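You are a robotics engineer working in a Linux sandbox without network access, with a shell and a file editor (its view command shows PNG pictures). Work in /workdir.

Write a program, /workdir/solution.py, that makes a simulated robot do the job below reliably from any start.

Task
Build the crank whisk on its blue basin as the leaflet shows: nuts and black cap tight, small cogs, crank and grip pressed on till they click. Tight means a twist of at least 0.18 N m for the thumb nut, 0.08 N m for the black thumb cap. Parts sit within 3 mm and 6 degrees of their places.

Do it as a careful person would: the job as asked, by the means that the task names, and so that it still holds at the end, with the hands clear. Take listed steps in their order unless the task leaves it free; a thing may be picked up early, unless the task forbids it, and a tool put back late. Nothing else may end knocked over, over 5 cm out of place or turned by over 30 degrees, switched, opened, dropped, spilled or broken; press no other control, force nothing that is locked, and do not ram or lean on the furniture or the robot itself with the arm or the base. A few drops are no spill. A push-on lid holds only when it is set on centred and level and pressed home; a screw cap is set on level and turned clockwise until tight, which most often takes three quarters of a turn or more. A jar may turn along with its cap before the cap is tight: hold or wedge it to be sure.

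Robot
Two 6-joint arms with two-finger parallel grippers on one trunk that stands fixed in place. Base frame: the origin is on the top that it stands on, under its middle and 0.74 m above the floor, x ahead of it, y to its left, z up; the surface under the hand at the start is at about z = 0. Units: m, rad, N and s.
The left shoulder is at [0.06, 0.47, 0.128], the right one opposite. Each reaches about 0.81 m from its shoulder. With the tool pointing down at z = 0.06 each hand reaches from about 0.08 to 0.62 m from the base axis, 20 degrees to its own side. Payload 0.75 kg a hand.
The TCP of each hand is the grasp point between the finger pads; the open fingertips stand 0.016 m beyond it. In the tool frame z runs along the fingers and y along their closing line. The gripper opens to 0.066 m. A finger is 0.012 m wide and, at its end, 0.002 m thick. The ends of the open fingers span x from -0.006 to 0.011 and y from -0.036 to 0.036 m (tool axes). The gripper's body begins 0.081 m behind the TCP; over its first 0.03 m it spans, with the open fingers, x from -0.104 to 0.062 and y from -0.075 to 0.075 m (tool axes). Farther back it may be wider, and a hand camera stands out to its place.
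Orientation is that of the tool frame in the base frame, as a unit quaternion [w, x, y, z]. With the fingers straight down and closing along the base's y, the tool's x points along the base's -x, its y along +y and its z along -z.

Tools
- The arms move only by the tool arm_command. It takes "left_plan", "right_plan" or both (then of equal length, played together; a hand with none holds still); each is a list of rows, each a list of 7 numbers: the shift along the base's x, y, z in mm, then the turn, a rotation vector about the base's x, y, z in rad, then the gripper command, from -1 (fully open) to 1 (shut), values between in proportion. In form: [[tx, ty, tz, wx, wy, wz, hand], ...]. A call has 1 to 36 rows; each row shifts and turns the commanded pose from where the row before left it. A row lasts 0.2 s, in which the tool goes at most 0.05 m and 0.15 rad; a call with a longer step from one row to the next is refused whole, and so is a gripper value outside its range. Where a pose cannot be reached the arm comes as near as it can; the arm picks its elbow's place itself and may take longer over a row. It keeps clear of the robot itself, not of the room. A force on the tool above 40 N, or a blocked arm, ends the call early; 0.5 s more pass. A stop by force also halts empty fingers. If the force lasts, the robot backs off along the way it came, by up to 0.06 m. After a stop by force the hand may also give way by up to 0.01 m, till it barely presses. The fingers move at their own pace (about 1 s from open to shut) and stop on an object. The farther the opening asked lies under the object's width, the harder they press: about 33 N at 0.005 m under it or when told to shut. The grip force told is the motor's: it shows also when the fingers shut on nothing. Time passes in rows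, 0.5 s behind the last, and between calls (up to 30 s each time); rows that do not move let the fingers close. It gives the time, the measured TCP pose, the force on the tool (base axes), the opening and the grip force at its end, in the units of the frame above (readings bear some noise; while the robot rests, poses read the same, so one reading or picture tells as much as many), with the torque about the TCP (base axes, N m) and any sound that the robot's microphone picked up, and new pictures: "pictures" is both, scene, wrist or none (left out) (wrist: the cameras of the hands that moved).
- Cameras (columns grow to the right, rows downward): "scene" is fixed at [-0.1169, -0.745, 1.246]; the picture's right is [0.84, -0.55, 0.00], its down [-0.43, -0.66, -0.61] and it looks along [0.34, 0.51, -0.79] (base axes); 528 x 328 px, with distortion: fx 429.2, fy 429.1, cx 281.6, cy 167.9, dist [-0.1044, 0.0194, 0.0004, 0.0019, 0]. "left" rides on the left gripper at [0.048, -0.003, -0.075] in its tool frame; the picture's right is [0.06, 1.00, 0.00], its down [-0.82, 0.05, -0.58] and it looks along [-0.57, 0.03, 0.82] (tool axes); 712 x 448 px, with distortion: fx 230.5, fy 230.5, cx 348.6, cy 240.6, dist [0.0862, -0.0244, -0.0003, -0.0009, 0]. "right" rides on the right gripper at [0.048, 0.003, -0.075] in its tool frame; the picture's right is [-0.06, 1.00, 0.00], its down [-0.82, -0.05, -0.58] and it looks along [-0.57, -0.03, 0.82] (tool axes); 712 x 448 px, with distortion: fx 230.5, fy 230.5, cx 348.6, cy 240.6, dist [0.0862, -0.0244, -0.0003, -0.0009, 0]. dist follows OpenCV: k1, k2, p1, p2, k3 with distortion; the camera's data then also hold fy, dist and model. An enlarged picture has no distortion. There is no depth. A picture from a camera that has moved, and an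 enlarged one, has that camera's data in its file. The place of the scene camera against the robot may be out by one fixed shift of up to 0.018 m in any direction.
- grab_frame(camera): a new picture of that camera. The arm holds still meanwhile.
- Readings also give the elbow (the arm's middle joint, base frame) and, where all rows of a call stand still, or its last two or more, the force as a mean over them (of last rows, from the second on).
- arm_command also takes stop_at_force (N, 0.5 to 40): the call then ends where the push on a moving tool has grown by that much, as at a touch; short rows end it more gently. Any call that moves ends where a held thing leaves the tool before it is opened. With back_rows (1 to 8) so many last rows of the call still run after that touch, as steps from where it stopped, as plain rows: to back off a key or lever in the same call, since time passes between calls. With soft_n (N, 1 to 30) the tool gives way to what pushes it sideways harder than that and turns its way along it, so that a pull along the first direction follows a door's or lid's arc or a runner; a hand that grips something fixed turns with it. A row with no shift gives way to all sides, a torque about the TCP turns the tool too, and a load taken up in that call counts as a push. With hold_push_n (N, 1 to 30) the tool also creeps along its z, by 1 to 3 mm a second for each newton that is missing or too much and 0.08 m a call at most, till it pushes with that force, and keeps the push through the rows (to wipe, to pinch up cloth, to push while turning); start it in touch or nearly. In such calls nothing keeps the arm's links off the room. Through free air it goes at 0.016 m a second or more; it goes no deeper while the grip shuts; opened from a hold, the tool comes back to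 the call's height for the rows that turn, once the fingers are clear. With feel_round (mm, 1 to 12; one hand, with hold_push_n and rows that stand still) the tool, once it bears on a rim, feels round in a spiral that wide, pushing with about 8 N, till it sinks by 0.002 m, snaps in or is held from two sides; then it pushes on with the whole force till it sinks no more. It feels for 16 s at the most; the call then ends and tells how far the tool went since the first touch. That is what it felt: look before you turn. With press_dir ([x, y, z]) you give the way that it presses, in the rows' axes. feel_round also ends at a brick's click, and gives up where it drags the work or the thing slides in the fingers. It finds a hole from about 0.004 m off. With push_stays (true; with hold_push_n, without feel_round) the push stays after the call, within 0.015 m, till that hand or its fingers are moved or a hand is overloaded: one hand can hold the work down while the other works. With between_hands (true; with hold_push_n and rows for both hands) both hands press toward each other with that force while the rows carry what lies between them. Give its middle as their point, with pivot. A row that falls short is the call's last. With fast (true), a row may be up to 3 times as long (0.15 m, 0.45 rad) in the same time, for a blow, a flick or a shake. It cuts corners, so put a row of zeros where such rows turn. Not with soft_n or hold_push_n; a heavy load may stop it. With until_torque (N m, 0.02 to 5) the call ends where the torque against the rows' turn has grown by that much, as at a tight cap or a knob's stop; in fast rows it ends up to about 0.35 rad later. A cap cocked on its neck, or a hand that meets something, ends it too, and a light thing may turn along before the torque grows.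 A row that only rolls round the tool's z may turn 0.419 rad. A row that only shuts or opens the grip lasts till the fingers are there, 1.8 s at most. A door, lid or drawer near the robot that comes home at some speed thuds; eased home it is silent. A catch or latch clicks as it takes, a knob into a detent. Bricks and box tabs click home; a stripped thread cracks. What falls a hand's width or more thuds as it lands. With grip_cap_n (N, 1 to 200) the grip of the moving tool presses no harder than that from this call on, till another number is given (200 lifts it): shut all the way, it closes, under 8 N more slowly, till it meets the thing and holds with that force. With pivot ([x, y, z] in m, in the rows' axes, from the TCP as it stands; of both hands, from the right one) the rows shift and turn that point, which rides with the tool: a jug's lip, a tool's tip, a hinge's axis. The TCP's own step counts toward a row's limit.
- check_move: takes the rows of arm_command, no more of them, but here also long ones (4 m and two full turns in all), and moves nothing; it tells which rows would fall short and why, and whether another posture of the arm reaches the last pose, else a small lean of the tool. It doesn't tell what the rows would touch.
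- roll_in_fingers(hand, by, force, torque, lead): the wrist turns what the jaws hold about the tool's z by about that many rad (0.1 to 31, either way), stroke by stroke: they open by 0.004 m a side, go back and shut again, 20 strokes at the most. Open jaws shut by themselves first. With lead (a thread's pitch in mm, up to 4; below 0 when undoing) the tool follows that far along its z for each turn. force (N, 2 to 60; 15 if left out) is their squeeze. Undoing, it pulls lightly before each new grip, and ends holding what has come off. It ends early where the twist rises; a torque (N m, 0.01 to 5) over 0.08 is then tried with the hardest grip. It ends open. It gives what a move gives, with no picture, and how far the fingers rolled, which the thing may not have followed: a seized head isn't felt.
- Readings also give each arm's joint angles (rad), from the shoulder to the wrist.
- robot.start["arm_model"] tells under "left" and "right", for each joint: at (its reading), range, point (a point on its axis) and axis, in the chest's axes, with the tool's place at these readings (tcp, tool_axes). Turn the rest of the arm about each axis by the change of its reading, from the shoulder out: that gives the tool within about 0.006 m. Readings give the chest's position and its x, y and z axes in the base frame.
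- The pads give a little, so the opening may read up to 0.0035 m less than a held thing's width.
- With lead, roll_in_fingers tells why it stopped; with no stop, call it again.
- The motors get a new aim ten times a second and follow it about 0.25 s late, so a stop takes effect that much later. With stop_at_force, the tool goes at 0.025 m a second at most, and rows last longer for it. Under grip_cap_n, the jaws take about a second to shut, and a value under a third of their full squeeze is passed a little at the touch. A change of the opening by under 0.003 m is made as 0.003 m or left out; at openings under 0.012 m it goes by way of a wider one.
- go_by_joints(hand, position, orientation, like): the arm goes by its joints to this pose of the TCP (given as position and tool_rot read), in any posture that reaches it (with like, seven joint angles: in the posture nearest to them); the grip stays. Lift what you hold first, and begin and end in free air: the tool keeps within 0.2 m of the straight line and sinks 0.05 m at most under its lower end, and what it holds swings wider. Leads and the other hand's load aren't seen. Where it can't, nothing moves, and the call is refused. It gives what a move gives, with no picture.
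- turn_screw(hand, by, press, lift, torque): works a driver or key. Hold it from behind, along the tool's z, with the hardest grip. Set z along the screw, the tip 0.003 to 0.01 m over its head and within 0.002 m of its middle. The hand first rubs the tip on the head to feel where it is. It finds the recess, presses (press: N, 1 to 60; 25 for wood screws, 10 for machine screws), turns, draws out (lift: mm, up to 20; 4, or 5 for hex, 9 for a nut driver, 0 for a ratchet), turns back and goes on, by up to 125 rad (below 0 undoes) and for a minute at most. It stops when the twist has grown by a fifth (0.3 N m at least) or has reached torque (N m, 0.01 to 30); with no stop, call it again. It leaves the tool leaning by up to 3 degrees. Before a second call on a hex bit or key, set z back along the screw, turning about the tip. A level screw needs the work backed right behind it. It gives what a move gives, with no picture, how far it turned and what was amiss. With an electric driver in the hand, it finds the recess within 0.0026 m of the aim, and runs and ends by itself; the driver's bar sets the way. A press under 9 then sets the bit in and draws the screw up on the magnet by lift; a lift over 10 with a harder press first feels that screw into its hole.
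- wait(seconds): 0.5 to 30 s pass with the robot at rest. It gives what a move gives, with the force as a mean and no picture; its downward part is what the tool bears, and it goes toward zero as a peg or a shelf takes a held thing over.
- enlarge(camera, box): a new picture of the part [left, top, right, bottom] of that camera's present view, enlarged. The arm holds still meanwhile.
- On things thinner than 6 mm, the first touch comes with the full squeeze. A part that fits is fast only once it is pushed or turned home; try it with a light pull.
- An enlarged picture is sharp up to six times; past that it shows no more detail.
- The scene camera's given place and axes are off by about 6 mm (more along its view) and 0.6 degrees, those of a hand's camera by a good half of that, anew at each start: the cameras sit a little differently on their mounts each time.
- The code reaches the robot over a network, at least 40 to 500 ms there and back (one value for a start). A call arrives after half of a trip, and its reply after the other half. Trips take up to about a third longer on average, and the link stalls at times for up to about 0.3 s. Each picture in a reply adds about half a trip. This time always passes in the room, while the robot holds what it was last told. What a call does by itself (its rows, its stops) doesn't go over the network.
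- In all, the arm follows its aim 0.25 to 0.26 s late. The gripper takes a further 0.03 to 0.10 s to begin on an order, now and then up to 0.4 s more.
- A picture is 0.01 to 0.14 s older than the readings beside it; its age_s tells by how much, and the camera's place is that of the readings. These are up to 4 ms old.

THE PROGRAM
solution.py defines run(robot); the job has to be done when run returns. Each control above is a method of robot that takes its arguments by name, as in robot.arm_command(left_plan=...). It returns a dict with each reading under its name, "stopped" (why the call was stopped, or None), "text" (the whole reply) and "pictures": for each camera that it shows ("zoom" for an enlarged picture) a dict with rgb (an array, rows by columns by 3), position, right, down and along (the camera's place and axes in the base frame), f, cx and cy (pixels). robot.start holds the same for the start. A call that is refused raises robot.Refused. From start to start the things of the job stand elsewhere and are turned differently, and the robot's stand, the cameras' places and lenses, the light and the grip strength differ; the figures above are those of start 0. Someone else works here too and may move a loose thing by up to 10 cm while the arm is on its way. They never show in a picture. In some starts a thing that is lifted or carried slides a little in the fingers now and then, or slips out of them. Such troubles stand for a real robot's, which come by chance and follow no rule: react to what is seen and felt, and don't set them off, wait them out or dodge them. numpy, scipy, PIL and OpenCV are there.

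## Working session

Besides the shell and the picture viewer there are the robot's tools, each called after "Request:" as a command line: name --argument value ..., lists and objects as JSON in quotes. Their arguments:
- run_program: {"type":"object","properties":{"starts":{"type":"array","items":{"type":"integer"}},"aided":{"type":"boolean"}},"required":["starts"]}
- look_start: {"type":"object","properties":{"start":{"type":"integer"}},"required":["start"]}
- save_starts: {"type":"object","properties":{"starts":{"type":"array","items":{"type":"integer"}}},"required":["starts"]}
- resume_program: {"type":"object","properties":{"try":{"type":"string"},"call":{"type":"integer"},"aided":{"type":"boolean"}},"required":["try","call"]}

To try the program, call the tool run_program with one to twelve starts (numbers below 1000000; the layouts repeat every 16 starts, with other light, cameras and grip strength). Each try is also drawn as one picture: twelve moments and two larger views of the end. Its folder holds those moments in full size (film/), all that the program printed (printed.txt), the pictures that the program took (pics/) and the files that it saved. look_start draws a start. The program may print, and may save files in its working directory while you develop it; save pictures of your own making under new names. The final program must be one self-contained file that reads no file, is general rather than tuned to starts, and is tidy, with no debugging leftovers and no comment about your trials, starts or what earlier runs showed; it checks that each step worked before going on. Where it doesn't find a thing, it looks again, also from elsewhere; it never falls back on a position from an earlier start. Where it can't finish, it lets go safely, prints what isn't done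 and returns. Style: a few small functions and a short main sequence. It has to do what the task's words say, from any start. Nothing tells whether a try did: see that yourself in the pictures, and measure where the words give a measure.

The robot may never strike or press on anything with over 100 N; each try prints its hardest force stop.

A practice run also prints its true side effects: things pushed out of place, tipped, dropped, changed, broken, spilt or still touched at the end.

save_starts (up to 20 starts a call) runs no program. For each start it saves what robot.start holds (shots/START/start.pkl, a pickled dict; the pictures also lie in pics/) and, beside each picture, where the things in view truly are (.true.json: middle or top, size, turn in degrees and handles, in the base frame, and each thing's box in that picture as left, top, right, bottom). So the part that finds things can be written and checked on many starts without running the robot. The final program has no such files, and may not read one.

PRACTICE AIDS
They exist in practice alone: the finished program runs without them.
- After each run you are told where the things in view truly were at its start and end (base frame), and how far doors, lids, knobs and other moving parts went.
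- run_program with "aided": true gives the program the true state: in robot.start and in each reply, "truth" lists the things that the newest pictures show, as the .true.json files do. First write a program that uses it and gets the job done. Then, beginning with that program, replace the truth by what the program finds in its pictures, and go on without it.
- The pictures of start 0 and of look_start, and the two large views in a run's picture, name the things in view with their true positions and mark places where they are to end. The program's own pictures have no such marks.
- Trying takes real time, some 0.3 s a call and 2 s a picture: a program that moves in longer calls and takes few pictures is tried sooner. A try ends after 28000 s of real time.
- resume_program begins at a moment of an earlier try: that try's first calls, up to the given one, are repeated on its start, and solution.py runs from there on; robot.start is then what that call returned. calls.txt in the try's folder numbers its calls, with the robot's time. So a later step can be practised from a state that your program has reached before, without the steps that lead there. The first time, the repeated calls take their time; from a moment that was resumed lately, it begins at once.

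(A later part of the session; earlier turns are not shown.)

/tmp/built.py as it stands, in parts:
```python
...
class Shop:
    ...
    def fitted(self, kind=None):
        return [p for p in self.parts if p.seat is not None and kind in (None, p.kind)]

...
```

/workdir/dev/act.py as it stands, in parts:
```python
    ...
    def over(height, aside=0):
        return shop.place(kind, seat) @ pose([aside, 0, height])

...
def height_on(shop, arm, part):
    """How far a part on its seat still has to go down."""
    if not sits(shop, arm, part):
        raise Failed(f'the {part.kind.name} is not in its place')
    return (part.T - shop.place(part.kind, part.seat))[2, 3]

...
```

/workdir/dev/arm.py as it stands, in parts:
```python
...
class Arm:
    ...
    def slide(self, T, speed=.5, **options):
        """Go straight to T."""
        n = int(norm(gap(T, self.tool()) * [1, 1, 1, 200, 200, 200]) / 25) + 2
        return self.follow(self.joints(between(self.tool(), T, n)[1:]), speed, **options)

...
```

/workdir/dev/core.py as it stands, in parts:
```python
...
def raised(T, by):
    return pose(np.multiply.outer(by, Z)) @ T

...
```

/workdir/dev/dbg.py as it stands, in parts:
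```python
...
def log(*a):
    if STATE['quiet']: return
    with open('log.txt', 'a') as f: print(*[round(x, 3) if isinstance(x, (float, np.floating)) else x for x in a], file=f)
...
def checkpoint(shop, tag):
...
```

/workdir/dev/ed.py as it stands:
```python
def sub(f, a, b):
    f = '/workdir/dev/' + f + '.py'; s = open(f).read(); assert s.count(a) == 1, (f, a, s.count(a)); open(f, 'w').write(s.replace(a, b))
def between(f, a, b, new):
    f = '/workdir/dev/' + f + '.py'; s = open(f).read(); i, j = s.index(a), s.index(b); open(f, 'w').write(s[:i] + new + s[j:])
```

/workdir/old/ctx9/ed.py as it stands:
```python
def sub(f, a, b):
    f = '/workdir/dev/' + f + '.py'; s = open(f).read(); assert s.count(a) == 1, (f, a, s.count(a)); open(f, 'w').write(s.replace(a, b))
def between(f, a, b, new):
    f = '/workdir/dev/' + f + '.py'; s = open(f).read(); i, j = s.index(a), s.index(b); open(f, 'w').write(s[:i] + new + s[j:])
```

```bash
cd /workdir; cat dev/act.py
```

```text
from plan import *  # DEV

# ---------------------------------------------------------------- fine moves

def aim(arm, held, goal, above, tolerance, span=10):
    """Stand so that a dip of the shoulder brings the pose `held`, which rides with the tool, down to the goal.

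    The big joints stick and jump by millimetres, so the wrist makes up for what they leave."""
    def miss(q):
        return gap(arm.tool(q) @ held, goal)[..., [0, 1, 2, 5]] * [1, 1, 1, span]

    ideal, free, lever = arm.joints(goal @ inv(held)), np.r_[[SHOULDER], WRIST], arm.lever(arm.tool())
    for k in range(9):
        dipped = np.where(abs(ideal - arm.q) > [2.5 / lever, 9, .01, 9, 9, 9], ideal, arm.q)
        for _ in range(3):
            J = (miss(dipped + 1e-4 * free) - miss(dipped)).T * 1e4
            dipped -= np.linalg.solve(J.T @ J + 25 * np.eye(4), J.T @ miss(dipped)) @ free
        rise = (dipped[1] - arm.q[1]) * lever - above
        level = abs(rise) < 1.2 + above / 6 + k / 8 or rise > 0 and lead(arm) > 4
        left = norm(miss(np.r_[arm.q[0], dipped[1], arm.q[2:]]) * [1, 1, .4, 1])
        if level and left < tolerance * (1 + k / 8) or k == 8:
            break
        arm.follow([np.r_[dipped[0], arm.q[1] + (not level) * rise / lever, dipped[2:]]], .3)
    log('    aim', k, left, 'above', miss(arm.q)[2])  # DEV

def dip(arm, by):
    """Lower the tool by the shoulder alone."""
    arm.follow([arm.q + SHOULDER * by / arm.lever(arm.tool())], .1)

def lead(arm):
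    """How far (mrad) the shoulder is held back from its command: over 2, the tool bears on something."""
    return 1000 * (arm.order - arm.q)[1]

def wiggle(arm, goal, radius, span):
    """Circle the held part about the goal's axis by the wrist alone, so that the arm keeps bearing down."""
    def miss(q):
        return gap(arm.tool(q) @ arm.held, goal)[..., [0, 1, 5]] * [1, 1, span]

    J = (miss(arm.q + 1e-4 * WRIST) - miss(arm.q)).T * 1e4
    t = np.linspace(0, 4 * np.pi, 17)
    circle = radius * np.c_[np.cos(t), np.sin(t), np.sin(1.5 * t) * .7] * (t < t[-1])[:, None]
    path = arm.q + np.linalg.solve(J.T @ J + 25 * np.eye(3), J.T @ (circle - np.clip(miss(arm.q), -2, 2)).T).T @ WRIST
    arm.follow(path, .12)

# ---------------------------------------------------------------- taking and setting down

def come_to(shop, arm, part, G, opening):
    """Bring the open jaws to the pose G on the part."""
    arm.opening, planned = min(opening, OPEN), part.T @ G @ pose(PAD)

    def grasp():
        now = part.T @ G @ pose(PAD)
        if norm(gap(now, planned)[3:5]) > .16:
            raise Failed(f'the {part.kind.name} lies otherwise than it seemed')
        return pose(now[:3, 3], about(Z, gap(now, planned)[5]) @ planned[:3, :3]) @ pose(-PAD)

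    travel(shop, arm, grasp() @ pose(Z * -40))
    for reach, back in ((12, 22), (2, 2)):
        if part.seat is not None:
            check_base(shop, arm, part.kind, 4)
        check(shop, arm, part, reach if part.seat is None else 2)
        arm.slide(grasp() @ pose(Z * -back), .4)
    aim(arm, pose(PAD), grasp() @ pose(PAD), 0, 1.3, part.kind.radius / 2)
    if lead(arm) > 4:
        arm.relax()

def take(shop, arm, part, G, width):
    come_to(shop, arm, part, G, width + 2 * ROOM)
    held = inv(arm.tool()) @ part.T
    arm.set_jaws(0)
    log('  width', arm.width, arm.reply[arm.side + '_grasp_force'], 'held0', held[:3, 3])  # DEV
    if abs(arm.width - width + 2) > 4:
        raise Failed(f'the {part.kind.name} is not well in the hand')
    arm.part, arm.held, arm.clicked = part, held, False
    arm.slide(raised(arm.tool(), 30), .4)
    check_hand(shop, arm, 4)

def let_go(arm):
    arm.part = None
    arm.set_jaws(max(arm.width + 10, 15))
    arm.relax()
    arm.slide(arm.tool() @ pose(Z * -35), .4)

def put_down(shop, arm, place):
    """Leave the held part on the table. How it then lies has to be seen anew."""
    part = arm.part
    travel(shop, arm, raised(place, 20) @ inv(arm.held))
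    arm.slide(raised(place, 7) @ inv(arm.held), .3)
    for _ in range(4):
        if lead(arm) < 2:
            dip(arm, 4)
    log('  put down', gap(part.T, place) * [1, 1, 1, 57, 57, 57], lead(arm))  # DEV
    let_go(arm)
    shop.lose(part)

def lower(arm, goal, span):
    """Let the held part down over its pin. Tells whether it came to rest in its place.

    Where it catches, it is wiggled, or lifted and tried a little to one side."""
    kind, catches, lowest, bias = arm.part.kind, 0, np.inf, 0 * X
    for _ in range(60):
        height = (arm.part.T - goal)[2, 3]
        if height < lowest - 3:
            catches, lowest = 0, height
        bears = lead(arm) > 2 + 2 * (catches % 2)
        log('  lower', catches, gap(arm.part.T, goal) * [1, 1, 1, 57, 57, 57], 'lead', ((arm.order - arm.q) * 1000).round())  # DEV
        if height < kind.rest + 2.5 * bears or catches == 8:
            return catches < 8
        catches += bears
        if bears and catches % 2:
            wiggle(arm, goal, .7 + .2 * catches, span)
        elif bears:
            arm.relax()
            bias = about(Z, 1.2 * catches) @ X * 1.2
            aim(arm, arm.held, pose(bias + height * Z) @ goal, 4, .7, span)
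        else:
            if kind.rest + 5 < height < kind.narrow - 8 and not catches:
                aim(arm, arm.held, pose(bias + (height - 4) * Z) @ goal, 4, 1.2, span)
            dip(arm, 4)
    return False

def set_on(shop, arm, seat):
    """Bring the held part over its seat and let it down there."""
    part = arm.part
    kind, span = part.kind, part.kind.radius * (not part.kind.round) + 10

    def over(height, aside=0):
        return shop.place(kind, seat) @ pose([aside, 0, height])

    top = max(p.dots[:, 2].max() for p in shop.fitted()) - over(0)[2, 3]
    travel(shop, arm, over(max(top + 10, kind.clear), kind.aside) @ inv(arm.held))
    check_hand(shop, arm, 4)
    if effort(arm, (over(0) @ inv(arm.held))[None, None], np.round([arm.width]), shop.cloud(part), kind.narrow) > 1e3:
        raise Failed(f'the {kind.name} cannot be set on as it lies in the hand')
    check_base(shop, arm, kind, 6)
    arm.slide(over(kind.clear, kind.aside) @ inv(arm.held), .5)
    for _ in range(3):
        arm.slide(over(kind.narrow + 8) @ inv(arm.held), .3)
        check_hand(shop, arm, 2)
        check_base(shop, arm, kind, 3)
        aim(arm, arm.held, over(kind.narrow), 5, .7, span)
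        if lower(arm, over(0), span):
            if not arm.clicked:
                check_hand(shop, arm, 3)
            log('  on', gap(part.T, over(0)) * [1, 1, 1, 57, 57, 57])  # DEV
            if arm.clicked or (part.T - over(0))[2, 3] < kind.rest + 4:
                return
        arm.relax()
        arm.slide(raised(arm.tool(), (over(kind.narrow + 10) - part.T)[2, 3]), .3)
        check_hand(shop, arm, 4)
    raise Failed(f'the {kind.name} does not go on')

def sits(shop, arm, part):
    """Look whether a part is on its seat."""
    check_base(shop, arm, part.kind, 6)
    check(shop, arm, part, 4)
    place = shop.place(part.kind, part.seat)
    off = gap(part.T, place)
    log('  seated', off * [1, 1, 1, 57, 57, 57], 'basin', gap(shop.basin.T, pose(Z * 12))[[0, 1, 5]] * [1, 1, 57])  # DEV
    well = norm(off[:2]) < 4.5 and -4 < off[2] < part.kind.rest + 3 and norm(off[3:5]) < .15
    if well:
        part.T = pose(part.middle, swung(place, off[5] * (part.kind is CRANK))[:3, :3]) @ pose(-part.kind.middle)
    return well

def height_on(shop, arm, part):
    """How far a part on its seat still has to go down."""
    if not sits(shop, arm, part):
        raise Failed(f'the {part.kind.name} is not in its place')
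    return (part.T - shop.place(part.kind, part.seat))[2, 3]

def left_on(shop, kind, seat):
    """The part that a mishap has left on this seat, if any. One that the table does not show is sought there too."""
    search(shop, kind)
    known = [p for p in shop.fitted(kind) if not p.fast]
    part, = known or [Part(kind, raised(shop.place(kind, seat), kind.rest / 2), seat)]
    arm = shop.arms[int(part.middle[1] < 0)]
    if known or shop.lacks(kind):
        overlook(shop, arm, part.middle, 190 + kind.radius)
        if not known and observe_whisk(shop, arm, 6) and observe(shop, arm, part, 5, True) > .52:
            shop.parts.append(part)
    if part in shop.parts and sits(shop, arm, part):
        return part
    part.seat = None

def bring(shop, kind, seat):
    """Bring a part of this kind onto the seat, if need be by way of the table. One that lies on the whisk comes first."""
    for _ in range(5):
        goal = shop.place(kind, seat)
        parts = [p for p in shop.loose(kind) if norm(p.middle[:2] - shop.basin.middle[:2]) < 120] or shop.loose(kind)
        if not parts:
            raise Failed(f'no {kind.name} is to be found')
        (cost, arm, G, width, place, direct), part = min(((route(shop, p, goal), p) for p in parts), key=lambda r: r[0][0])
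        if cost > 1e3:
            shop.lose(part)
            raise Failed(f'the {kind.name} cannot be taken as it lies')
        take(shop, arm, part, G, width)
        place = swung(place, spin(G @ arm.held, pose()) * kind.round)
        if direct:
            set_on(shop, arm, seat @ inv(goal) @ place)
            let_go(arm)
            part.T, part.seat = raised(shop.place(kind, seat), kind.rest), seat
            part.fast = bool(kind.crown) and arm.clicked
            if not part.fast:
                height_on(shop, arm, part)
            return part
        put_down(shop, arm, place)
        search(shop, kind)
    raise Failed(f'the {kind.name} does not come to lie well')

# ---------------------------------------------------------------- making fast

def press(shop, part):
    """Push the part down with both fingertips till it clicks."""
    kind, (top, width) = part.kind, part.kind.crown
    G = tool_at(Z * (top + 8), ANY_WAY, np.arange(-25, 26, 5))
    arm, g = handiest(shop, part, G, np.full(len(G), width), 30 * (1 + G[:, 2, 2]))
    log('PRESS', kind.name, arm.side, G[g, :3, 2])  # DEV
    come_to(shop, arm, part, G[g], width)
    arm.clicked = False
    for force in (12, 22, 30):
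        if not arm.clicked:
            arm.stay(7, hold_push_n=force, press_dir=[0, 0, -1])
            log('  press', force, arm.clicked, arm.reply[arm.side + '_force'], (inv(part.T) @ arm.tool() @ pose(PAD))[:3, 3])  # DEV
    arm.relax()
    arm.slide(arm.tool() @ pose(Z * -35), .4)
    if not arm.clicked and height_on(shop, arm, part) > 1.2:
        raise Failed(f'the {kind.name} does not click home')

def centre(shop, part):
    """Shift a part that has play in its place till it lies in the middle of it."""
    kind, (G, widths, own) = part.kind, grasps(part.kind)
    for tolerance in np.linspace(1.5, 2.4, 4):
        place = shop.place(kind, part.seat)
        log('CENTRE', gap(part.T, place)[:2])  # DEV
        if tolerance == 1.5: tolerance = .5  # DEV
        if norm(gap(part.T, place)[:2]) < tolerance:
            return
        arm, g = handiest(shop, part, G, widths + 8, own)
        come_to(shop, arm, part, G[g], widths[g] + 8)
        arm.set_jaws(0)
        arm.relax()
        check_base(shop, arm, kind, 3)
        check(shop, arm, part, 2)
        place = shop.place(kind, part.seat)
        aim(arm, inv(arm.tool()) @ part.T, raised(place, (part.T - place)[2, 3]), 0, .4, kind.radius)
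        let_go(arm)
        height_on(shop, arm, part)
    raise Failed(f'the {kind.name} is not in the middle of its place')

def strokes(shop, part):
    """The arm that can turn the part best, and the tool's poses over one stroke, counted from the part's foot."""
    (point, width, *_), options = part.kind.holds[0], []
    for arm in shop.arms:
        for lean in np.radians([0, 6, 9, 12, 15, 18, 22]):
            swings = np.linspace(2.5, -2.5, 41)
            G = pose(point, about(Z, arm.heading(part.middle) + swings) @ about(Y, -lean) @ DOWN) @ pose(Z * -PAD[2])
            T = pose(part.T[:3, 3]) @ G
            good = (arm.slack(T) > .2) & (hand(width + 8).clearance(T, shop.cloud(part)) > 1)
            reach = int(np.cumprod(good[20:] & good[20::-1]).sum())
            options.append((shop.vary(reach - 12 * lean), arm, G[21 - reach:20 + reach]))
    return max(options, key=lambda option: option[0])[1:]

def twist(arm, torque):
    """Roll the hand on in small steps. Tells whether the part bears well over that torque, the wrist's friction aside."""
    arm.relax()
    felt = []
    for _ in range(14):
        arm.follow([arm.q + ROLL * .025], .2)
        log('    twist', arm.q[5], (arm.order - arm.q)[5], arm.reply[arm.side + '_wrist_torque'])  # DEV
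        felt.append(arm.reply[arm.side + '_wrist_torque'][2] - torque)
        if felt[-1] > torque + .08 or np.sum(np.greater(felt, .12)) == 3:
            return True
    return False

def tighten(shop, part):
    """Turn the part clockwise, stroke by stroke, till it is tight."""
    arm, G = strokes(shop, part)
    kind, width, upright = part.kind, part.kind.holds[0][1], G[0, 2, 2] < -.9999
    log('TIGHTEN', arm.side, len(G), G[0, :3, 2])  # DEV
    come_to(shop, arm, part, inv(part.T) @ pose(part.T[:3, 3]) @ G[0], width + 2 * ROOM)
    for _ in range(30):
        aim(arm, pose(Z * PAD[2]), pose(part.T[:3, 3]) @ G[0] @ pose(Z * PAD[2]), 0, .8, 1)
        arm.relax()
        arm.set_jaws(0)
        path = arm.joints(pose(part.T[:3, 3]) @ G)
        path = arm.q + (path - path[0]) * (ROLL if upright else 1)
        tight = not arm.follow(path, .35 if upright else .8, until_torque=kind.torque + .03) and twist(arm, kind.torque)
        log('  stroke', arm.q[5], arm.width, (arm.q - path[-1]) * 1000, arm.reply[arm.side + '_wrist_torque'])  # DEV
        arm.set_jaws(width + 10)
        arm.relax()
        arm.follow(path[:np.argmin(norm(path - arm.q, axis=1)) + 1][::-1])
        if height_on(shop, arm, part) < 2.5 and tight:
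            return let_go(arm)
    raise Failed(f'the {kind.name} does not get tight')

def crank_angle(shop, arm):
    """Look for the grip all round the post. Gives how far the crank is turned from the line of the bridge."""
    (crank,), (grip,) = shop.fitted(CRANK), shop.fitted(GRIP)
    overlook(shop, arm, crank.T[:3, 3], 240)
    check_base(shop, arm, CRANK, 6)
    check(shop, arm, grip, 3, astray=True)
    grip.T, angle = shop.place(GRIP, grip.seat), spin(crank.T, shop.place(CRANK, crank.seat))
    log('CRANK off', angle * 57, arm.side)  # DEV
    return angle

def align_crank(shop):
    """Turn the crank along the bridge, with its grip loose between the jaws."""
    (crank,), (grip,), arm = shop.fitted(CRANK), shop.fitted(GRIP), shop.arms[1]
    G = tool_at(Z * 29, [0, 180, -30, 30, 150, 210], np.arange(-36, 37, 6))
    for _ in range(8):
        angle = crank_angle(shop, arm)
        if abs(angle) < .05:
            return
        arcs = swung(crank.T, np.linspace(0, -np.clip(angle, -1, 1), 6)) @ grip.seat @ G[:, None]
        cost = shop.vary(np.array([np.maximum(strain(arm, arcs), strain(arm, raised(arcs, 35))).max(1) for arm in shop.arms]))
        a, g = np.unravel_index(np.argmin(cost + 6 * abs(G[:, 0, 1])), cost.shape)
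        arm = shop.arms[a]
        log('  swing', arm.side, cost[a, g], arcs[g, 0, :3, 2])  # DEV
        come_to(shop, arm, grip, G[g], OPEN)
        arm.set_jaws(34)
        arc = swung(shop.place(CRANK, crank.seat), np.linspace(angle, angle - np.clip(angle, -1, 1), 6)) @ grip.seat @ G[g]
        arm.follow(arm.joints(arc), .3)
        aim(arm, pose(PAD), arc[-1] @ pose(PAD), 0, .8)
        arm.set_jaws(0)
        let_go(arm)
    raise Failed('the crank does not stay along the bridge')
```

```bash
cd /workdir; cat dev/main.py dev/work.py; sed -n 60,141p dev/parts.py
```

```text
from act import *  # DEV

# ---------------------------------------------------------------- the job

def get_ready(shop):
    for arm in shop.arms:
        arm.park()
    for arm in shop.arms[::-1]:
        get_bearings(arm)
        arm.park()
    persist(shop, find_leaflet)
    checkpoint(shop, 'calibrated')  # DEV

def install(shop, kind, seat):
    """Put a part of this kind on the seat, unless a mishap has left one there, and make it fast."""
    part = (shop.chance or shop.lacks(kind)) and left_on(shop, kind, seat) or bring(shop, kind, seat)
    if kind.rest and not part.fast:
        checkpoint(shop, 'set ' + kind.name)  # DEV
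        (tighten if kind.torque else press)(shop, part)
    if kind is GUARD:
        checkpoint(shop, 'set guard')  # DEV
        centre(shop, part)
    part.T[:3, 3], part.fast = shop.place(kind, seat)[:3, 3], True

def go_over(shop, kind):
    """Put right what the work on a part of this kind may have disturbed: the other nut, or the way the crank stands."""
    if kind is NUT and len(shop.fitted(NUT)) == 2:
        tighten(shop, max(shop.fitted(NUT), key=lambda nut: nut.seat[1, 3]))
    if kind is GRIP:
        crank_angle(shop, shop.arms[1])
    if shop.fitted(CAP):
        align_crank(shop)

def recover(shop):
    """After a mishap: make sure of the whisk, and get both hands empty and clear."""
    idle, busy = sorted(shop.arms, key=lambda arm: (bool(arm.part), norm(arm.q - PARKED)))
    busy.relax()
    busy.stay(4)
    if busy.part and busy.width < 3:
        shop.lose(busy.part)
        busy.part = None
    if not busy.part:
        let_go(busy)
    elif norm(busy.part.middle[:2] - shop.basin.middle[:2]) < 120:
        busy.follow(hoist(busy, busy.tool(), busy.tool()[2, 3] + np.linspace(0, busy.part.kind.clear, 6)), .4)
    try:
        find_whisk(shop, idle if busy.part else busy)
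    finally:
        if busy.part:
            put_down(shop, busy, nearest_layby(shop, busy))

def persist(shop, step, *args):
    """Do a step; after a mishap, put things right and try again a little differently."""
    for attempt in range(8):
        shop.chance = min(attempt, 4)
        try:
            if attempt:
                recover(shop)
            return step(shop, *args)
        except shop.mishaps as mishap:
            why = mishap
            print(f'Mishap: {why}.')
            log('FAILED', step.__name__, repr(why), shop.arms[0].robot.t, 'call', shop.arms[0].robot.n, '' if isinstance(why, Failed) else traceback.format_exc())  # DEV
    raise Failed(why)

def withdraw(shop):
    for arm in shop.arms:
        park(shop, arm)

def run(robot):
    shop = Shop(robot)
    todo = [(kind, seat) for kind in STEPS for seat in kind.seats]
    try:
        get_ready(shop)
        persist(shop, search, *STEPS)
        for kind, seat in list(todo):
            persist(shop, install, kind, seat)
            todo.pop(0)
            persist(shop, go_over, kind)
        persist(shop, withdraw)
        print('The whisk is built.')
    except shop.mishaps as why:
        print(f'Stopped: {why}. Not done:', ', '.join(kind.name for kind, _ in todo) or 'the last check')
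        with suppress(*shop.mishaps):
            if all(arm.sightings for arm in shop.arms):
                recover(shop)
                withdraw(shop)
from see import *  # DEV

# ---------------------------------------------------------------- looking closely

SEEN = .4       # the share of a part's edges that has to show where it is taken to be
LEVEL = .01     # how far (rad) an upright part may seem tilted

def spin(T, T0):
    """How far T is turned from T0 about its own z."""
    M = T0[:3, :3].T @ T[:3, :3]
    return np.arctan2(M[1, 0] - M[0, 1], M[0, 0] + M[1, 1])

def swung(T, angle):
    """T, turned about its own z."""
    return T @ pose(R=about(Z, angle))

def shifted(view, kind, guesses, reach):
    """The guesses at a part's pose, each shifted within reach to where it matches the view best: (match, pose), best first."""
    ray = apply(guesses[0], kind.middle) - view.T[:3, 3]
    pixel = norm(ray) / view.f
    level = int(np.clip(np.log2(max(reach / 5, .5) / pixel), 1, 4))
    side = unit(np.cross(view.T[:3, 1], ray))
    shifts = grid(reach, pixel * 2 ** level) @ [side, np.cross(unit(ray), side), Z]
    ranked = []
    for T in guesses:
        P, D = view.edges(kind.shape, T, 100)
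        scores = view.match(P + shifts[:, None], D, level)
        ranked.append((scores.max(), pose(shifts[scores.argmax()]) @ T))
    return sorted(ranked, key=lambda guess: -guess[0])

def refine(view, kind, starts, reach, prior):
    """The best fit of a part from these starts, with its teeth or wires in step, and the share of its edges that show."""
    T = best_fit(kind.shape, starts, [view], max(reach / 3.5, 1), prior)[0]
    return best_fit(kind.shape, swung(T, kind.phases), [view], 1, prior)[:2]

def whereabouts(shop, arm, part, astray):
    """Guesses at a part's pose. Gone astray, it may have slid and tipped in the hand, or swung far round with the crank."""
    if part is arm.part and astray:
        pads = arm.tool() @ pose(PAD)
        tips = pads @ pose(R=about(Y, .14 * np.r_[0:6, -5:0])) @ inv(pads)
        return (tips[:, None] @ raised(part.T, np.arange(0, -40, -6))).reshape(-1, 4, 4)
    if part.seat is None or part.kind not in (CRANK, GRIP):
        return swung(part.T, part.kind.phases)
    post, swing = shop.place(CRANK, CRANK.seats[0]), 180 if astray else 30
    return swung(post, np.radians(np.r_[0:swing:3, -swing:0:3])) @ inv(post) @ part.T

def observe(shop, arm, part, reach, astray):
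    """Look at a part near its last pose, and note where it is. Gives the share of its edges that show, 0 if too few."""
    arm.settle()
    kind, guesses = part.kind, whereabouts(shop, arm, part, astray)
    up, play = (Z, LEVEL) if part is not arm.part and part.T[2, 2] > .997 else (part.T[:3, 2], .1)
    around = cube(part.middle, max(kind.radius * (kind.radius < 40) + reach + 4, 30))
    view = arm.look(np.r_[apply(guesses, kind.dots[::5]).reshape(-1, 3), around], shop.screens(part))

    def prior(T):
        off = ((T - guesses) @ pose(kind.middle))[:, :3, 3]
        return np.r_[off[norm(off, axis=1).argmin()] / reach, (T[:3, 2] - up) / play]

    T, score = refine(view, kind, [guesses[0], *(T for _, T in shifted(view, kind, guesses, reach)[:3])], reach, prior)
    log('  see', kind.name, round(score, 2), 'at', T[:3, 3], 'moved', gap(T, part.T) * [1, 1, 1, 57, 57, 57], truth_of(arm, kind, T)); keep(view, [(kind.shape, T)], kind.name.split()[-1])  # DEV
    if score < SEEN - kind.faint:
        return 0
    part.T = swung(T, -spin(T, part.T) * kind.round)
    return score

def observe_whisk(shop, arm, reach):
    """Look at the basin with what is built on it, and move all of that to where it shows. Tells whether it was seen."""
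    frame, was = [p for p in shop.fitted() if p.kind in FRAME], raised(shop.basin.T, -BOARD_TOP)
    shape = Shape(*(apply(inv(was) @ p.T, body) for p in frame for body in p.kind.bodies), spacing=1.5)
    view = arm.look(np.r_[apply(was, shape.points[::20]), cube(shop.basin.middle, 2 * reach)], shop.screens(*frame))

    def prior(T):
        return np.r_[gap(T, was)[[0, 1, 5]] * [1, 1, 500] / reach, T[2, 3] / 2, T[:2, 2] / .006]

    starts = [fit(shape, was, [view], r, prior) for r in (1, 4, 12)]
    if reach > 12:
        starts.append(spot_basin(view, shape, was[:3, 3]))
    T, score, _ = fit(shape, max(starts, key=lambda found: found[1])[0], [view], 1, prior)
    log('  see whisk', round(score, 2), 'at', T[:3, 3], 'moved', gap(T, was) * [1, 1, 1, 57, 57, 57], truth_of(arm, BASIN, raised(T, 12))); keep(view, [(shape, T)], 'whisk')  # DEV
    if score > SEEN:
        level = pose(apply(T, Z * (BOARD_TOP + RIM)) - Z * (BOARD_TOP + RIM), about(Z, spin(T, pose())))
        for part in shop.fitted():
            part.T = level @ inv(was) @ part.T
    return score > SEEN

def check(shop, arm, part, reach, astray=False):
    """Make sure of a part that is not in the hand. A grip on its pin tells how the crank stands."""
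    if not (observe(shop, arm, part, reach, astray) or observe(shop, arm, part, reach, True)):
        if not part.fast:
            shop.lose(part)
        raise Failed(f'the {part.kind.name} is not where it was')
    if part in shop.fitted(GRIP):
        crank, = shop.fitted(CRANK)
        post = shop.place(CRANK, crank.seat)
        crank.T = swung(post, np.arctan2(*apply(inv(post), part.middle)[1::-1]))

def check_hand(shop, arm, reach):
    if not (observe(shop, arm, arm.part, reach, False) or observe(shop, arm, arm.part, 6, True)) or arm.width < 3:
        raise Failed(f'the {arm.part.kind.name} has slipped')
    arm.held = inv(arm.tool()) @ arm.part.T
    log('  held', arm.held[:3, 3], arm.held[:3, 2], 'width', arm.width)  # DEV

def check_base(shop, arm, kind, reach):
    """Make sure of what a part of this kind goes on."""
    if not observe_whisk(shop, arm, reach):
        raise Failed('the whisk is not where it was')
    if kind is GRIP and not shop.fitted(GRIP):
        check(shop, arm, *shop.fitted(CRANK), 2)

def at_both_ends(*bodies):
    return [b * [side, side, 1] for b in bodies for side in (1, -1)]

def pair(y, z):
    return [pose([0, y, z]), pose([0, -y, z])]

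LEAFLET = Kind('leaflet', [prism([(-96.5, 0), (96.5, 0), (37.5, 265)], *np.linspace(-210, 210, 22)) @ about(X, -np.pi / 2)])
STANDS = Kind('stands', [*(box(-50, 30, y - 6, y + 6, 0, 12) for y in (235, 365)),
                         *(lathe((4, 0), (4, 20), (0, 20), x=98, y=y, n=12) for y in (199, 299))])
PEDESTAL = Kind('pedestal', [lathe((112, 0), (112, 20), (112, 40), (112, 55), (92, 65),
                                   *((74, z) for z in range(70, 200, 20)), (0, 190))])
MAST = Kind('mast', [np.array([ring(58, z, -60 - max(0, z - 100) * .4, 0, 20) for z in range(0, 330, 20)])])
BASIN = Kind('basin', [
    lathe((66.4, 0), (66.4, 6), (71, 6.2), (74.35, 23), (77.85, 95.8), (73.4, 95.8), (70.8, 25), (67.1, 12), (0, 12), n=64),
    *at_both_ends(box(-19.9, 19.9, 74, 112.7, 85.3, 94.6), lathe((3, 94.6), (3, 119), (2.4, 119.8), (0, 119.8), y=STUD, n=16))])
BEATER = Kind('beater', [
    lathe((4.4, 3), (4.4, 1), (5.4, 0), (8, 0), (8, 24), (5, 29), (5, 61.7), (7.5, 61.7), (7.5, 69.7), (5, 69.7),
          (5, 93.3), (4, 93.3), (4, 108.4), (2, 112), (0, 112), n=24),
    *(wire(.9, (7, 5.6), (17, 8), (24.45, 14.8), (27.5, 26.5), (25.55, 40.5), (18, 54.7), (6.5, 66.3)) @ about(Z, k * np.pi / 4)
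      for k in range(8))],
    colour=(4.55, .08, .12), faint=.1, folds=8, ways=ANY_WAY, holds=[(Z * 84, 10, [0], 0), (Z * 101, 8, [0], 8)],
    on=BASIN, seats=pair(-PEG, 12), heights=(100, 22, 0))
BRIDGE = Kind('bridge', [
    box(-28.1, 28.1, -112.1, 112.1, 0, 10.1), lathe((4.9, 10), (4.9, 62.7), (2.9, 62.7), (2.9, 72), (1.5, 74), (0, 74), n=16),
    *at_both_ends(box(-27.9, 27.9, 59.8, 63.4, 10, 14.5), hole(3.45, 10.1, y=STUD), hole(5.4, 10.1, y=PEG))],
    colour=(5.3, .03, .03), folds=2, ways=(0, 180),
    holds=[(Z * 40, 10, [-15, 0, 15], 0), (Z * 50, 10, [45, 90, 135], 12), (Z * 6, 56, [90], 12)],
    on=BASIN, seats=[pose(Z * RIM)], heights=(48, 28.5, 0))
NUT = Kind('thumb nut', [
    prism(star(18, (0, 14), (.5, 13.3)), 5.6, 15.5), lathe((3.3, 0), (6.5, 0), (7, .5), (7, 5.6)), hole(3.3, 15.5)],
    colour=(4.45, .27, .87), folds=18, ways=ANY_WAY, holds=[(Z * 10.5, 28, [0], 0), (Z * 7, 28, [0], 8)],
    on=BRIDGE, seats=pair(STUD, 10), heights=(28, 14.5, 6), torque=.18)
COG = Kind('small cog', [
    teeth(14, 12.35, 15.35), lathe((9.5, 10), (9.5, 19.4), (8.9, 20), (4.35, 20), (4.35, 10)), hole(5.35, 0, under=True)],
    colour=(4.7, .2, 1), folds=14, ways=ANY_WAY, holds=[(Z * 18, 19, [0], 0), (Z * 5, 28, [0], 8)],
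    on=BRIDGE, seats=pair(PEG, 10.5), heights=(32, 17, 5), crown=(20, 10))
DRIVE = Kind('drive cog', [
    teeth(20, 18.4, 21.3), lathe((11, 10), (11, 39.4), (10.4, 40), (8, 40), (8, 50), (6.85, 52), (5.45, 52), (5.45, 10))],
    colour=(4.45, .64, 1), folds=20, ways=ANY_WAY, holds=[(Z * 31, 22, [0], 0), (Z * 5, 40, [0], 12)],
    on=BRIDGE, seats=[pose(Z * 10)], heights=(78, 53, 0))
HOUSING = Kind('housing', [
    box(-27.9, 27.9, -58, 58, 0, 27.8), hole(11.9, 27.8), box(-25, 25, -55, 55, 0, 1)[:2]],
    colour=(4.55, -.75, -.31), folds=2, ways=(0, 180), holds=[(Z * 18, 56, [90], 0)],
    on=BRIDGE, seats=[pose(Z * 10)], heights=(78, 15, 0))
CRANK = Kind('crank', [
    lathe((8.4, 0), (14, 0), (14, 10.8), (8.4, 10.8), (8.4, 0)), box(12, 63.4, -7.8, 7.8, .3, 8.3),
    lathe((4, 8.3), (4, 27.2), (2.5, 29.7), (0, 29.7), x=54.7, n=16)],
    colour=(4.9, .04, .05),
    holds=[(Z * 7, 28, [*range(-30, 31, 15), *range(150, 211, 15)], 0), ((30, 0, 6), 16, [0, 180], 10),
           ((54.7, 0, 20), 8, ANY_WAY[::3], 15)],
    on=BRIDGE, seats=[pose(Z * 50, about(Z, -np.pi / 2))], heights=(38, 12, 5), crown=(10.8, 21))
GRIP = Kind('grip', [
    lathe((4.4, 6), (4.4, .6), (5, 0), (10.3, 0), (11, .7), (11, 22), (13.4, 25.9), (13.5, 29.5),
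          (12.9, 31.9), (9.5, 35.3), (0, 37.3))],
    colour=(4.4, 1.06, .5), ways=ANY_WAY, holds=[(Z * 16, 24, [0], 0)],
    on=CRANK, seats=[pose([54.7, 0, 8.5])], heights=(35, 21, 5), crown=(36.5, 10))
CAP = Kind('thumb cap', [
    prism(star(12, *((k / 6, 13.05 + .55 * np.cos(k * np.pi / 3)) for k in range(6))), 0, 16.6), hole(3.3, 0, under=True)],
    colour=(4, .03, .01), folds=12, ways=ANY_WAY, holds=[(Z * 13, 26, [0], 0), (Z * 7, 26, [0], 8)],
    on=BRIDGE, seats=[pose(Z * 63)], heights=(25, 11, 5), torque=.08)
GUARD = Kind('guard', [
    prism(segment(78.5, 29), 7, 10.1), prism(segment(70, 29.9), 0, 7), box(46, 57, -15, 15, 10.1, 27.2)],
    colour=(5.2, .04, .03), faint=.1,
    holds=[((51.5, 0, 21), 11, [90, 270], 0), ((51.5, 0, 21), 30, [180], 0), ((53.7, 0, 7), 49.5, [90, 270], 15)],
    on=BASIN, seats=[pose([side, 0, RIM - 7], about(Z, a)) for side, a in ((1, 0), (-1, np.pi))], heights=(32, 8, 0), aside=20)
STEPS = [BEATER, BRIDGE, NUT, COG, DRIVE, HOUSING, CRANK, GRIP, CAP, GUARD]
FRAME = [BASIN, BRIDGE, HOUSING]
BENCH = Shape(BOARD, *(body + Z * BOARD_TOP for body in BASIN.bodies), spacing=2.5)

class Part:
    """A thing and where it was last seen; its seat once it is on one, and whether it is fast there."""
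    def __init__(self, kind, T, seat=None, fast=False):
        self.kind, self.T, self.seat, self.fast = kind, T, seat, fast

    @property
    def middle(self):
        return apply(self.T, self.kind.middle)

    @property
    def dots(self):
        return apply(self.T, self.kind.dots)
```

```bash
cd /workdir; mkdir -p old/ctx10 && cp dev/*.py old/ctx10/; cat > /tmp/e1.py <<'EOF'
from ed import *
sub('parts', "FRAME = [BASIN, BRIDGE, HOUSING]\n", "")
sub('work', "    frame, was = [p for p in shop.fitted() if p.kind in FRAME], raised(shop.basin.T, -BOARD_TOP)\n",
 "    frame = [p for p in shop.fitted() if p.kind in (BASIN, BRIDGE) or p.kind is HOUSING and p.fast]\n    was = raised(shop.basin.T, -BOARD_TOP)\n")
sub('main', "    if kind is GUARD:\n        checkpoint(shop, 'set guard')  # DEV\n", "    if kind in (HOUSING, GUARD):\n        checkpoint(shop, 'set ' + kind.name)  # DEV\n")
sub('act', "        log('CENTRE', gap(part.T, place)[:2])  # DEV\n", "        log('CENTRE', gap(part.T, place) * [1, 1, 1, 57, 57, 57])  # DEV\n")
sub('act', "        if norm(gap(part.T, place)[:2]) < tolerance:\n", "        if norm(gap(part.T, place)[:2 + (kind is HOUSING)]) < tolerance:\n")
sub('act', '"""Shift a part that has play in its place till it lies in the middle of it."""', '"""Shift a part that has play in its place till it lies in the middle of it, and the housing down between its ridges."""')
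sub('act', "    for _ in range(3):\n        arm.slide(over(kind.narrow + 8)", "    for _ in range(5):\n        arm.slide(over(kind.narrow + 8)")
sub('act', "height_on(shop, arm, part) > 1.2:", "height_on(shop, arm, part) > 3:")
EOF
dev/py /tmp/e1.py; grep -n "FRAME" dev/*.py; cat dev/sol_dev.py dev/dbg.py; ls runs | tail -12; grep -n "checkpoint\|CKPT\|ckpt" runs/040_start221/log.txt | head -30
```

```text
import sys; sys.path.insert(0, '/workdir/dev')
import main
from main import *
import traceback
def run(robot):
    if robot.start.get('truth') and robot.start.get('t', 0) < 1: STATE['start_truth'] = robot.start['truth']
    try:
        shop = restore(robot, vars(main))
        if not shop:
            shop = Shop(Spy(robot))
            get_ready(shop)
        if len(shop.parts) == 3:
            persist(shop, search, *STEPS)
            checkpoint(shop, 'searched')
        for kind in STEPS:
            for seat in kind.seats:
                if not any(np.allclose(p.seat, seat) and p.fast for p in shop.fitted(kind)):
                    log('INSTALL', kind.name, seat[:3, 3])
                    persist(shop, install, kind, seat)
                    checkpoint(shop, 'done ' + kind.name)
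                    persist(shop, go_over, kind)
        for arm in shop.arms:
            park(shop, arm)
        log('ALL DONE', shop.arms[0].robot.t)
    except Exception:
        log('GAVE UP', traceback.format_exc()); print('gave up')
import numpy as np, cv2, pickle, os, traceback
np.set_printoptions(precision=2, suppress=True, linewidth=220)
STATE = dict(n=0, robot=None, quiet=False)
def log(*a):
    if STATE['quiet']: return
    with open('log.txt', 'a') as f: print(*[round(x, 3) if isinstance(x, (float, np.floating)) else x for x in a], file=f)
def overlay(v, items):
    im = v.rgb.copy()
    for it, c in zip(items, [(0, 255, 0), (255, 0, 255), (0, 255, 255), (255, 255, 0)] * 9):
        P, D = v.edges(it[0], it[1], most=1500)
        u = np.round(v.pixels(P)).astype(int)
        im[u[:, 1], u[:, 0]] = c
    return im
def keep(v, items, tag):
    if STATE['quiet']: return
    STATE['n'] += 1
    os.makedirs('k', exist_ok=True)
    cv2.imwrite(f"k/{STATE['n']:04d}_{tag}.jpg", overlay(v, items)[:, :, ::-1], [cv2.IMWRITE_JPEG_QUALITY, 90])
    log(f"   [k{STATE['n']}]")
def pack(v, **k):
    return dict(png=cv2.imencode('.png', v.rgb)[1], f=v.f, centre=v.centre, T=v.T, q=getattr(v, 'q', None), tool=v.screens[0][1] if v.screens else None, **k)
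NAMES = {'whisk bridge': 'bridge', 'wire beater': 'beater', 'splash guard': 'guard', 'drive cog': 'drive', 'cog housing': 'housing', 'small cog': 'cog', 'thumb nut': 'nut', 'crank arm': 'crank', 'black thumb cap': 'cap', 'crank grip': 'grip'}
def truths(robot):
    """name, centre in the room's frame, record"""
    T = robot.start['truth']; b = [t for t in T if 'basin' in t['name']][0]
    a = np.radians(b['yaw'] + 90); R = np.array([[np.cos(a), np.sin(a), 0], [-np.sin(a), np.cos(a), 0], [0, 0, 1]])
    return [(NAMES[t['name']], R @ (np.array(t['centre']) - np.array(b['centre']) * [1, 1, 0]) * 1000, t) for t in T if t['name'] in NAMES]
def extra(r):
    import re
    return ' | '.join(l for l in r['text'].split('\n') if not re.match(r'(left_|right_|chest |t: |(left|right) joints allow|truth|stops so far[^|]*N$|$)', l))[:500]
def room_frame(truth):
    b = [t for t in truth if 'basin' in t['name']][0]
    a = np.radians(b['yaw'] + 90); T = np.eye(4)
    T[:3, :3] = [[np.cos(a), -np.sin(a), 0], [np.sin(a), np.cos(a), 0], [0, 0, 1]]; T[:2, 3] = np.array(b['centre'][:2]) * 1000
    return T
KNAME = {'bridge': 'whisk bridge', 'beater': 'wire beater', 'guard': 'splash guard', 'drive cog': 'drive cog', 'housing': 'cog housing', 'small cog': 'small cog', 'thumb nut': 'thumb nut', 'crank': 'crank arm', 'thumb cap': 'black thumb cap', 'grip': 'crank grip', 'basin': 'eared whisking basin'}
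def truth_of(arm, kind, T):
    tr = STATE.get('truth')
    if not tr or 'room' not in STATE: return ''
    c = T[:3, :3] @ kind.middle + T[:3, 3]; Ri = np.linalg.inv(STATE['room'])
    C = [(Ri[:3, :3] @ (np.array(t['centre']) * 1000) + Ri[:3, 3], t) for t in tr if t['name'] == KNAME[kind.name]]
    if not C: return ''
    p, t = min(C, key=lambda e: np.linalg.norm(e[0] - c))
    return f"| err {c - p} tilt {np.degrees(np.arccos(np.clip(T[2, 2], -1, 1))):.1f}/{t['tilt']} yaw {t['yaw']}"
class Spy:
    """counts calls, keeps the newest truth"""
    def __init__(self, robot, n=0):
        self.r, self.start, self.Refused, self.n, self.t = robot, robot.start, robot.Refused, n, robot.start.get('t', 0)
    def __getattr__(self, name):
        f = getattr(self.r, name)
        def call(**k):
            self.n += 1
            r = f(**k)
            self.t = r.get('t', self.t)
            if r.get('truth'): STATE['truth'] = r['truth']
            return r
        return call
def checkpoint(shop, tag):
    spy = shop.arms[0].robot
    if 'start_truth' in STATE and 'room' not in STATE: STATE['room'] = room_frame(STATE['start_truth'])
    r = spy.wait(seconds=.5)
    arms = [{k: v for k, v in a.__dict__.items() if k not in ('robot', 'reply', 'part', 'lens')} for a in shop.arms]
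    os.makedirs('ck', exist_ok=True)
    pickle.dump(dict(arms=arms, lens=[dict(a.lens, rgb=np.zeros(a.lens['rgb'].shape[:2] + (0,))) for a in shop.arms], lead=shop.lead,
                     parts=[(p.kind.name, {k: v for k, v in p.__dict__.items() if k != 'kind'}) for p in shop.parts], room=STATE.get('room'), n=spy.n),
                open(f"ck/{r['t']:.1f}_{spy.n}.pkl", 'wb'))
    log(f'== CK {tag} call {spy.n} t {r["t"]}')
def unpickle(f, g, spy=None):
    d = pickle.load(open(f, 'rb')); kinds = {k.name: k for k in g.values() if isinstance(k, g['Kind'])}
    shop = g['Shop'].__new__(g['Shop']); shop.arms, shop.parts, shop.lead, shop.chance = [], [], d['lead'], 0
    for ad, lens in zip(d['arms'], d['lens']):
        a = g['Arm'].__new__(g['Arm']); a.__dict__.update(ad); a.robot, a.part, a.lens, a.clicked = spy, None, lens, False; shop.arms.append(a)
        if spy: a.read(spy.start)
    for n, pd in d['parts']:
        p = g['Part'].__new__(g['Part']); p.__dict__.update(pd); p.kind = kinds[n]; shop.parts.append(p)
    shop.basin, shop.leaflet = shop.parts[:2]; shop.basin.fast = True
    if spy: shop.mishaps = g['Failed'], spy.Refused, ValueError, cv2.error
    if d['room'] is not None: STATE['room'] = d['room']
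    if spy: spy.n = d['n']
    return shop
def restore(robot, g):
    import glob
    s = robot.start
    if s.get('t', 0) < 1: return None
    st = os.getcwd().split('_')[-1]
    fs = sorted(glob.glob(f"/workdir/runs/*_{st}/ck/*.pkl"), key=lambda f: (round(abs(float(os.path.basename(f).split('_')[0]) - s['t']), 1), -os.path.getmtime(f)))
    log('restored', fs[0], s['t'])
    return unpickle(fs[0], g, Spy(robot))
039_start208
039_start209
040_start202
040_start208
040_start209
040_start210
040_start211
040_start212
040_start213
040_start214
040_start215
040_start221
```

```bash
cd /workdir; cat dev/plan.py; ls runs/040_start221 | head; grep -n "housing" runs/040_start221/log.txt | cut -c1-220 | head -30
```

```text
from find import *  # DEV

# ---------------------------------------------------------------- choosing a grasp

ROOM = 7        # kept free at either side of a part while the jaws come
RELAY = 18      # the cost of laying a part down and taking it anew
LEANS = np.arange(-180, 180, 7.5)

def tool_at(point, ways, leans):
    """Tool poses with the pads at that point, for each direction of the jaws and each lean (degrees)."""
    R = about(Z, np.radians(ways))[:, None] @ about(Y, np.radians(leans)) @ DOWN
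    return pose(point, R.reshape(-1, 3, 3)) @ pose(-PAD)

@lru_cache
def grasps(kind):
    """Tool poses in the part's frame at which only the pads touch it; its width there, and the cost."""
    found, aloft = [], pose(Z * 1000)
    for point, width, ways, cost in kind.holds:
        G = tool_at(point, ways, LEANS)
        found += [(g, width, cost) for g in G[hand(width + 6).clearance(aloft @ G, apply(aloft, kind.dots)) > 0]]
    return [np.array(column) for column in zip(*found)]

def effort(arm, T, widths, cloud, lift, margin=25):
    """How awkward and tight the tool poses T[grasp, way] are. Only each grasp's ways within a margin of its best count."""
    cost = np.maximum(strain(arm, T), strain(arm, raised(T, lift))) + 15 * T[..., 2, 1] ** 2
    wanted, free = cost <= np.minimum(cost.min(1, keepdims=True) + margin, 45), np.full(cost.shape, -9.)
    for width in np.unique(widths[wanted.any(1)]):
        chosen = wanted & (widths == width)[:, None]
        free[chosen] = hand(width).clearance(T[chosen], cloud)
    return cost + np.maximum(3 - free / 2, 0) ** 2 + 1e3 * (free < -2.5)

def handiest(shop, part, G, widths, own):
    """The arm, and which of the tool poses G on the part, that take the least effort, with the poses' own cost added."""
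    cost = shop.vary(np.array([effort(arm, part.T @ G[:, None], widths, shop.cloud(part), 35)[:, 0] + own for arm in shop.arms]))
    a, g = np.unravel_index(cost.argmin(), cost.shape)
    log('  handiest', shop.arms[a].side, cost[a, g], widths[g], G[g, :3, 2])  # DEV
    return shop.arms[a], g

def free_spots(shop, radius, others):
    """A few places with room for a thing of that radius, well within reach and off the board's edge."""
    P = grid(440, 20)
    room, edge = others.query(P[:, :2])[0] - radius, abs(off_board(P)) - radius
    reach = np.array([norm((P - arm.base[:3, 3])[:, :2], axis=1) for arm in shop.arms])
    merits = np.minimum(room, 90) - abs(reach.min(0) - 380) / 4 + 30 * (reach.max(0) < 500)
    merits += 3 * np.minimum(room - 15, 0) + 3 * np.minimum(edge, 0) - 1e3 * (abs(P[:, 0] + 50) > 210)
    return P[best_few(P, shop.vary(merits / 5), 5, 150)]

def laybys(shop, part):
    """Poses in which the part can lie in free places, and the cost of leaving it so."""
    kind, others, options = part.kind, cKDTree(shop.cloud(part)[:, :2]), []
    for spot in free_spots(shop, kind.radius, others):
        for R in kind.postures:
            for A in about(Z, np.radians(ANY_WAY[::24 if kind.round and abs(R[2, 2]) > .99 else 2])) @ R:
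                dots = spot + (kind.dots - kind.middle) @ A.T
                if others.query(dots[:, :2])[0].min() > 15 and not np.ptp(floor(dots)):
                    options.append((pose(spot + Z * (floor(spot) - dots[:, 2].min()) - A @ kind.middle, A), 6 * (R[2, 2] < .99)))
    if not options:
        raise Failed('no place is free')
    return [np.array(column) for column in zip(*options)]

def route(shop, part, goal):
    """The first leg of the easiest way to bring the part to the goal, if need be by way of the table.

    Gives the cost, the arm, the grasp, its width, the pose to bring the part to, and whether that is the goal."""
    kind = part.kind
    G, widths, own = grasps(kind)
    alike, cloud = kind.ways @ G[:, None], shop.cloud(part)

    def costs(place, room, cloud, lift, margin):
        return shop.vary(np.array([effort(arm, place @ alike, widths + room, cloud, lift, margin) for arm in shop.arms]))

    take = costs(part.T, 2 * ROOM, shop.cloud(), 30, 25) + own[:, None]
    places, left = [goal], np.zeros(1)
    blind = 100 * np.maximum(-G[:, 2, :1] - .3, 0) * (kind is HOUSING)       # it hides the whisk from a low camera
    put = np.array([costs(goal, 8, cloud, kind.clear, 25) + 2 * np.arccos(np.clip(-G[:, 2, 2:3], -1, 1)) ** 2 + blind])
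    if (take.min(-1) + put[0].min(-1)).min() > RELAY + 8:
        lying, penalty = laybys(shop, part)
        places += list(lying)
        put = np.r_[put, [costs(place, 2 * ROOM, cloud, 30, 0) for place in lying]]
        left, least = np.r_[0, np.full(len(lying), np.inf)], put.min(-1)
        for _ in range(4):
            onward = (least + left[:, None, None]).min(0)
            left[1:] = (least[1:] + own + onward).min((1, 2)) + RELAY + penalty
    total = take.min(-1) + put.min(-1) + left[:, None, None]
    k, a, g = np.unravel_index(total.argmin(), total.shape)
    first, second = kind.ways[take[a, g].argmin()], kind.ways[put[k, a, g].argmin()]
    log('  route', kind.name, total.min(), 'direct', total[0].min(), shop.arms[a].side, 'take', take[a, g].min(), 'put', put[k, a, g].min(), 'left', left[k], 'G', G[g][:3, 2], widths[g], 'to', places[k][:3, 3], places[k][:3, 2])  # DEV
    return total.min(), shop.arms[a], first @ G[g], widths[g], places[k] @ second @ inv(first), k == 0

def nearest_layby(shop, arm):
    """Where the part can best be left as it lies in the hand."""
    lying, penalty = laybys(shop, arm.part)
    places = lying[:, None] @ arm.part.kind.ways
    widths = np.full(len(lying), round(arm.width) + 10)
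    cost = effort(arm, places @ inv(arm.held), widths, shop.cloud(arm.part), 30, 3) + penalty[:, None]
    return places[np.unravel_index(cost.argmin(), cost.shape)]
calls.txt
ck
film
film.png
k
log.txt
pics
printed.txt
solution.py
118:  spot [  91. -348.   20.] [126.  90.] ('housing', 0.9, 1.97, 2.2, 0.0, array([ 103., -352.,   27.]), '| err [0.33 0.48 0.53] tilt 0.1/0 yaw 169.0')
834:INSTALL housing [ 0.  0. 10.]
835:  route housing 0.184 direct 0.184 right take 0.055 put 0.129 left 0.0 G [ 0.    0.13 -0.99] 56 to [  6.03  -5.1  117.37] [0. 0. 1.]
837:  see housing 0.92 at [ 103.73 -351.91   13.23] moved [ 0.39 -0.42  0.6  -0.21 -0.2  -0.05] | err [0.67 0.11 1.13] tilt 0.3/0 yaw 169.0
839:  see housing 0.91 at [ 103.69 -352.01   12.91] moved [-0.04 -0.1  -0.33  0.02  0.15  0.01] | err [0.67 0.01 0.81] tilt 0.1/0 yaw 169.0
843:  see housing 0.8 at [ 102.97 -352.64   42.79] moved [-0.35 -0.2   0.05 -0.02  0.04 -0.08] | err [-0.1   0.43  0.69] tilt 0.4/0 yaw 169.0
847:  see housing 0.8 at [  6.19  -3.4  195.7 ] moved [-0.15  0.22  0.03  0.19  0.4   0.05] | err [-0.64 -0.44  0.6 ] tilt 0.7/0 yaw -96.0
852:  see housing 0.86 at [  5.21  -5.52 140.51] moved [-0.    0.04  0.02 -0.    0.09 -0.  ] | err [ 0.25 -0.51  0.41] tilt 0.2/0 yaw -96.0
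869:  see housing 0.93 at [  5.51  -4.29 119.88] moved [ 0.27  0.32  0.01  1.9  -1.01 -0.14] | err [-0.69 -0.91  0.77] tilt 2.7/2 yaw -97.0
876:  see housing 0.76 at [  5.44  -4.2  119.89] moved [ 0.61  0.85  2.84  1.55 -0.21 -0.53] | err [-0.61 -0.58  0.78] tilt 1.6/2 yaw -97.0
879:== CK done housing call 975 t 1320.5
```

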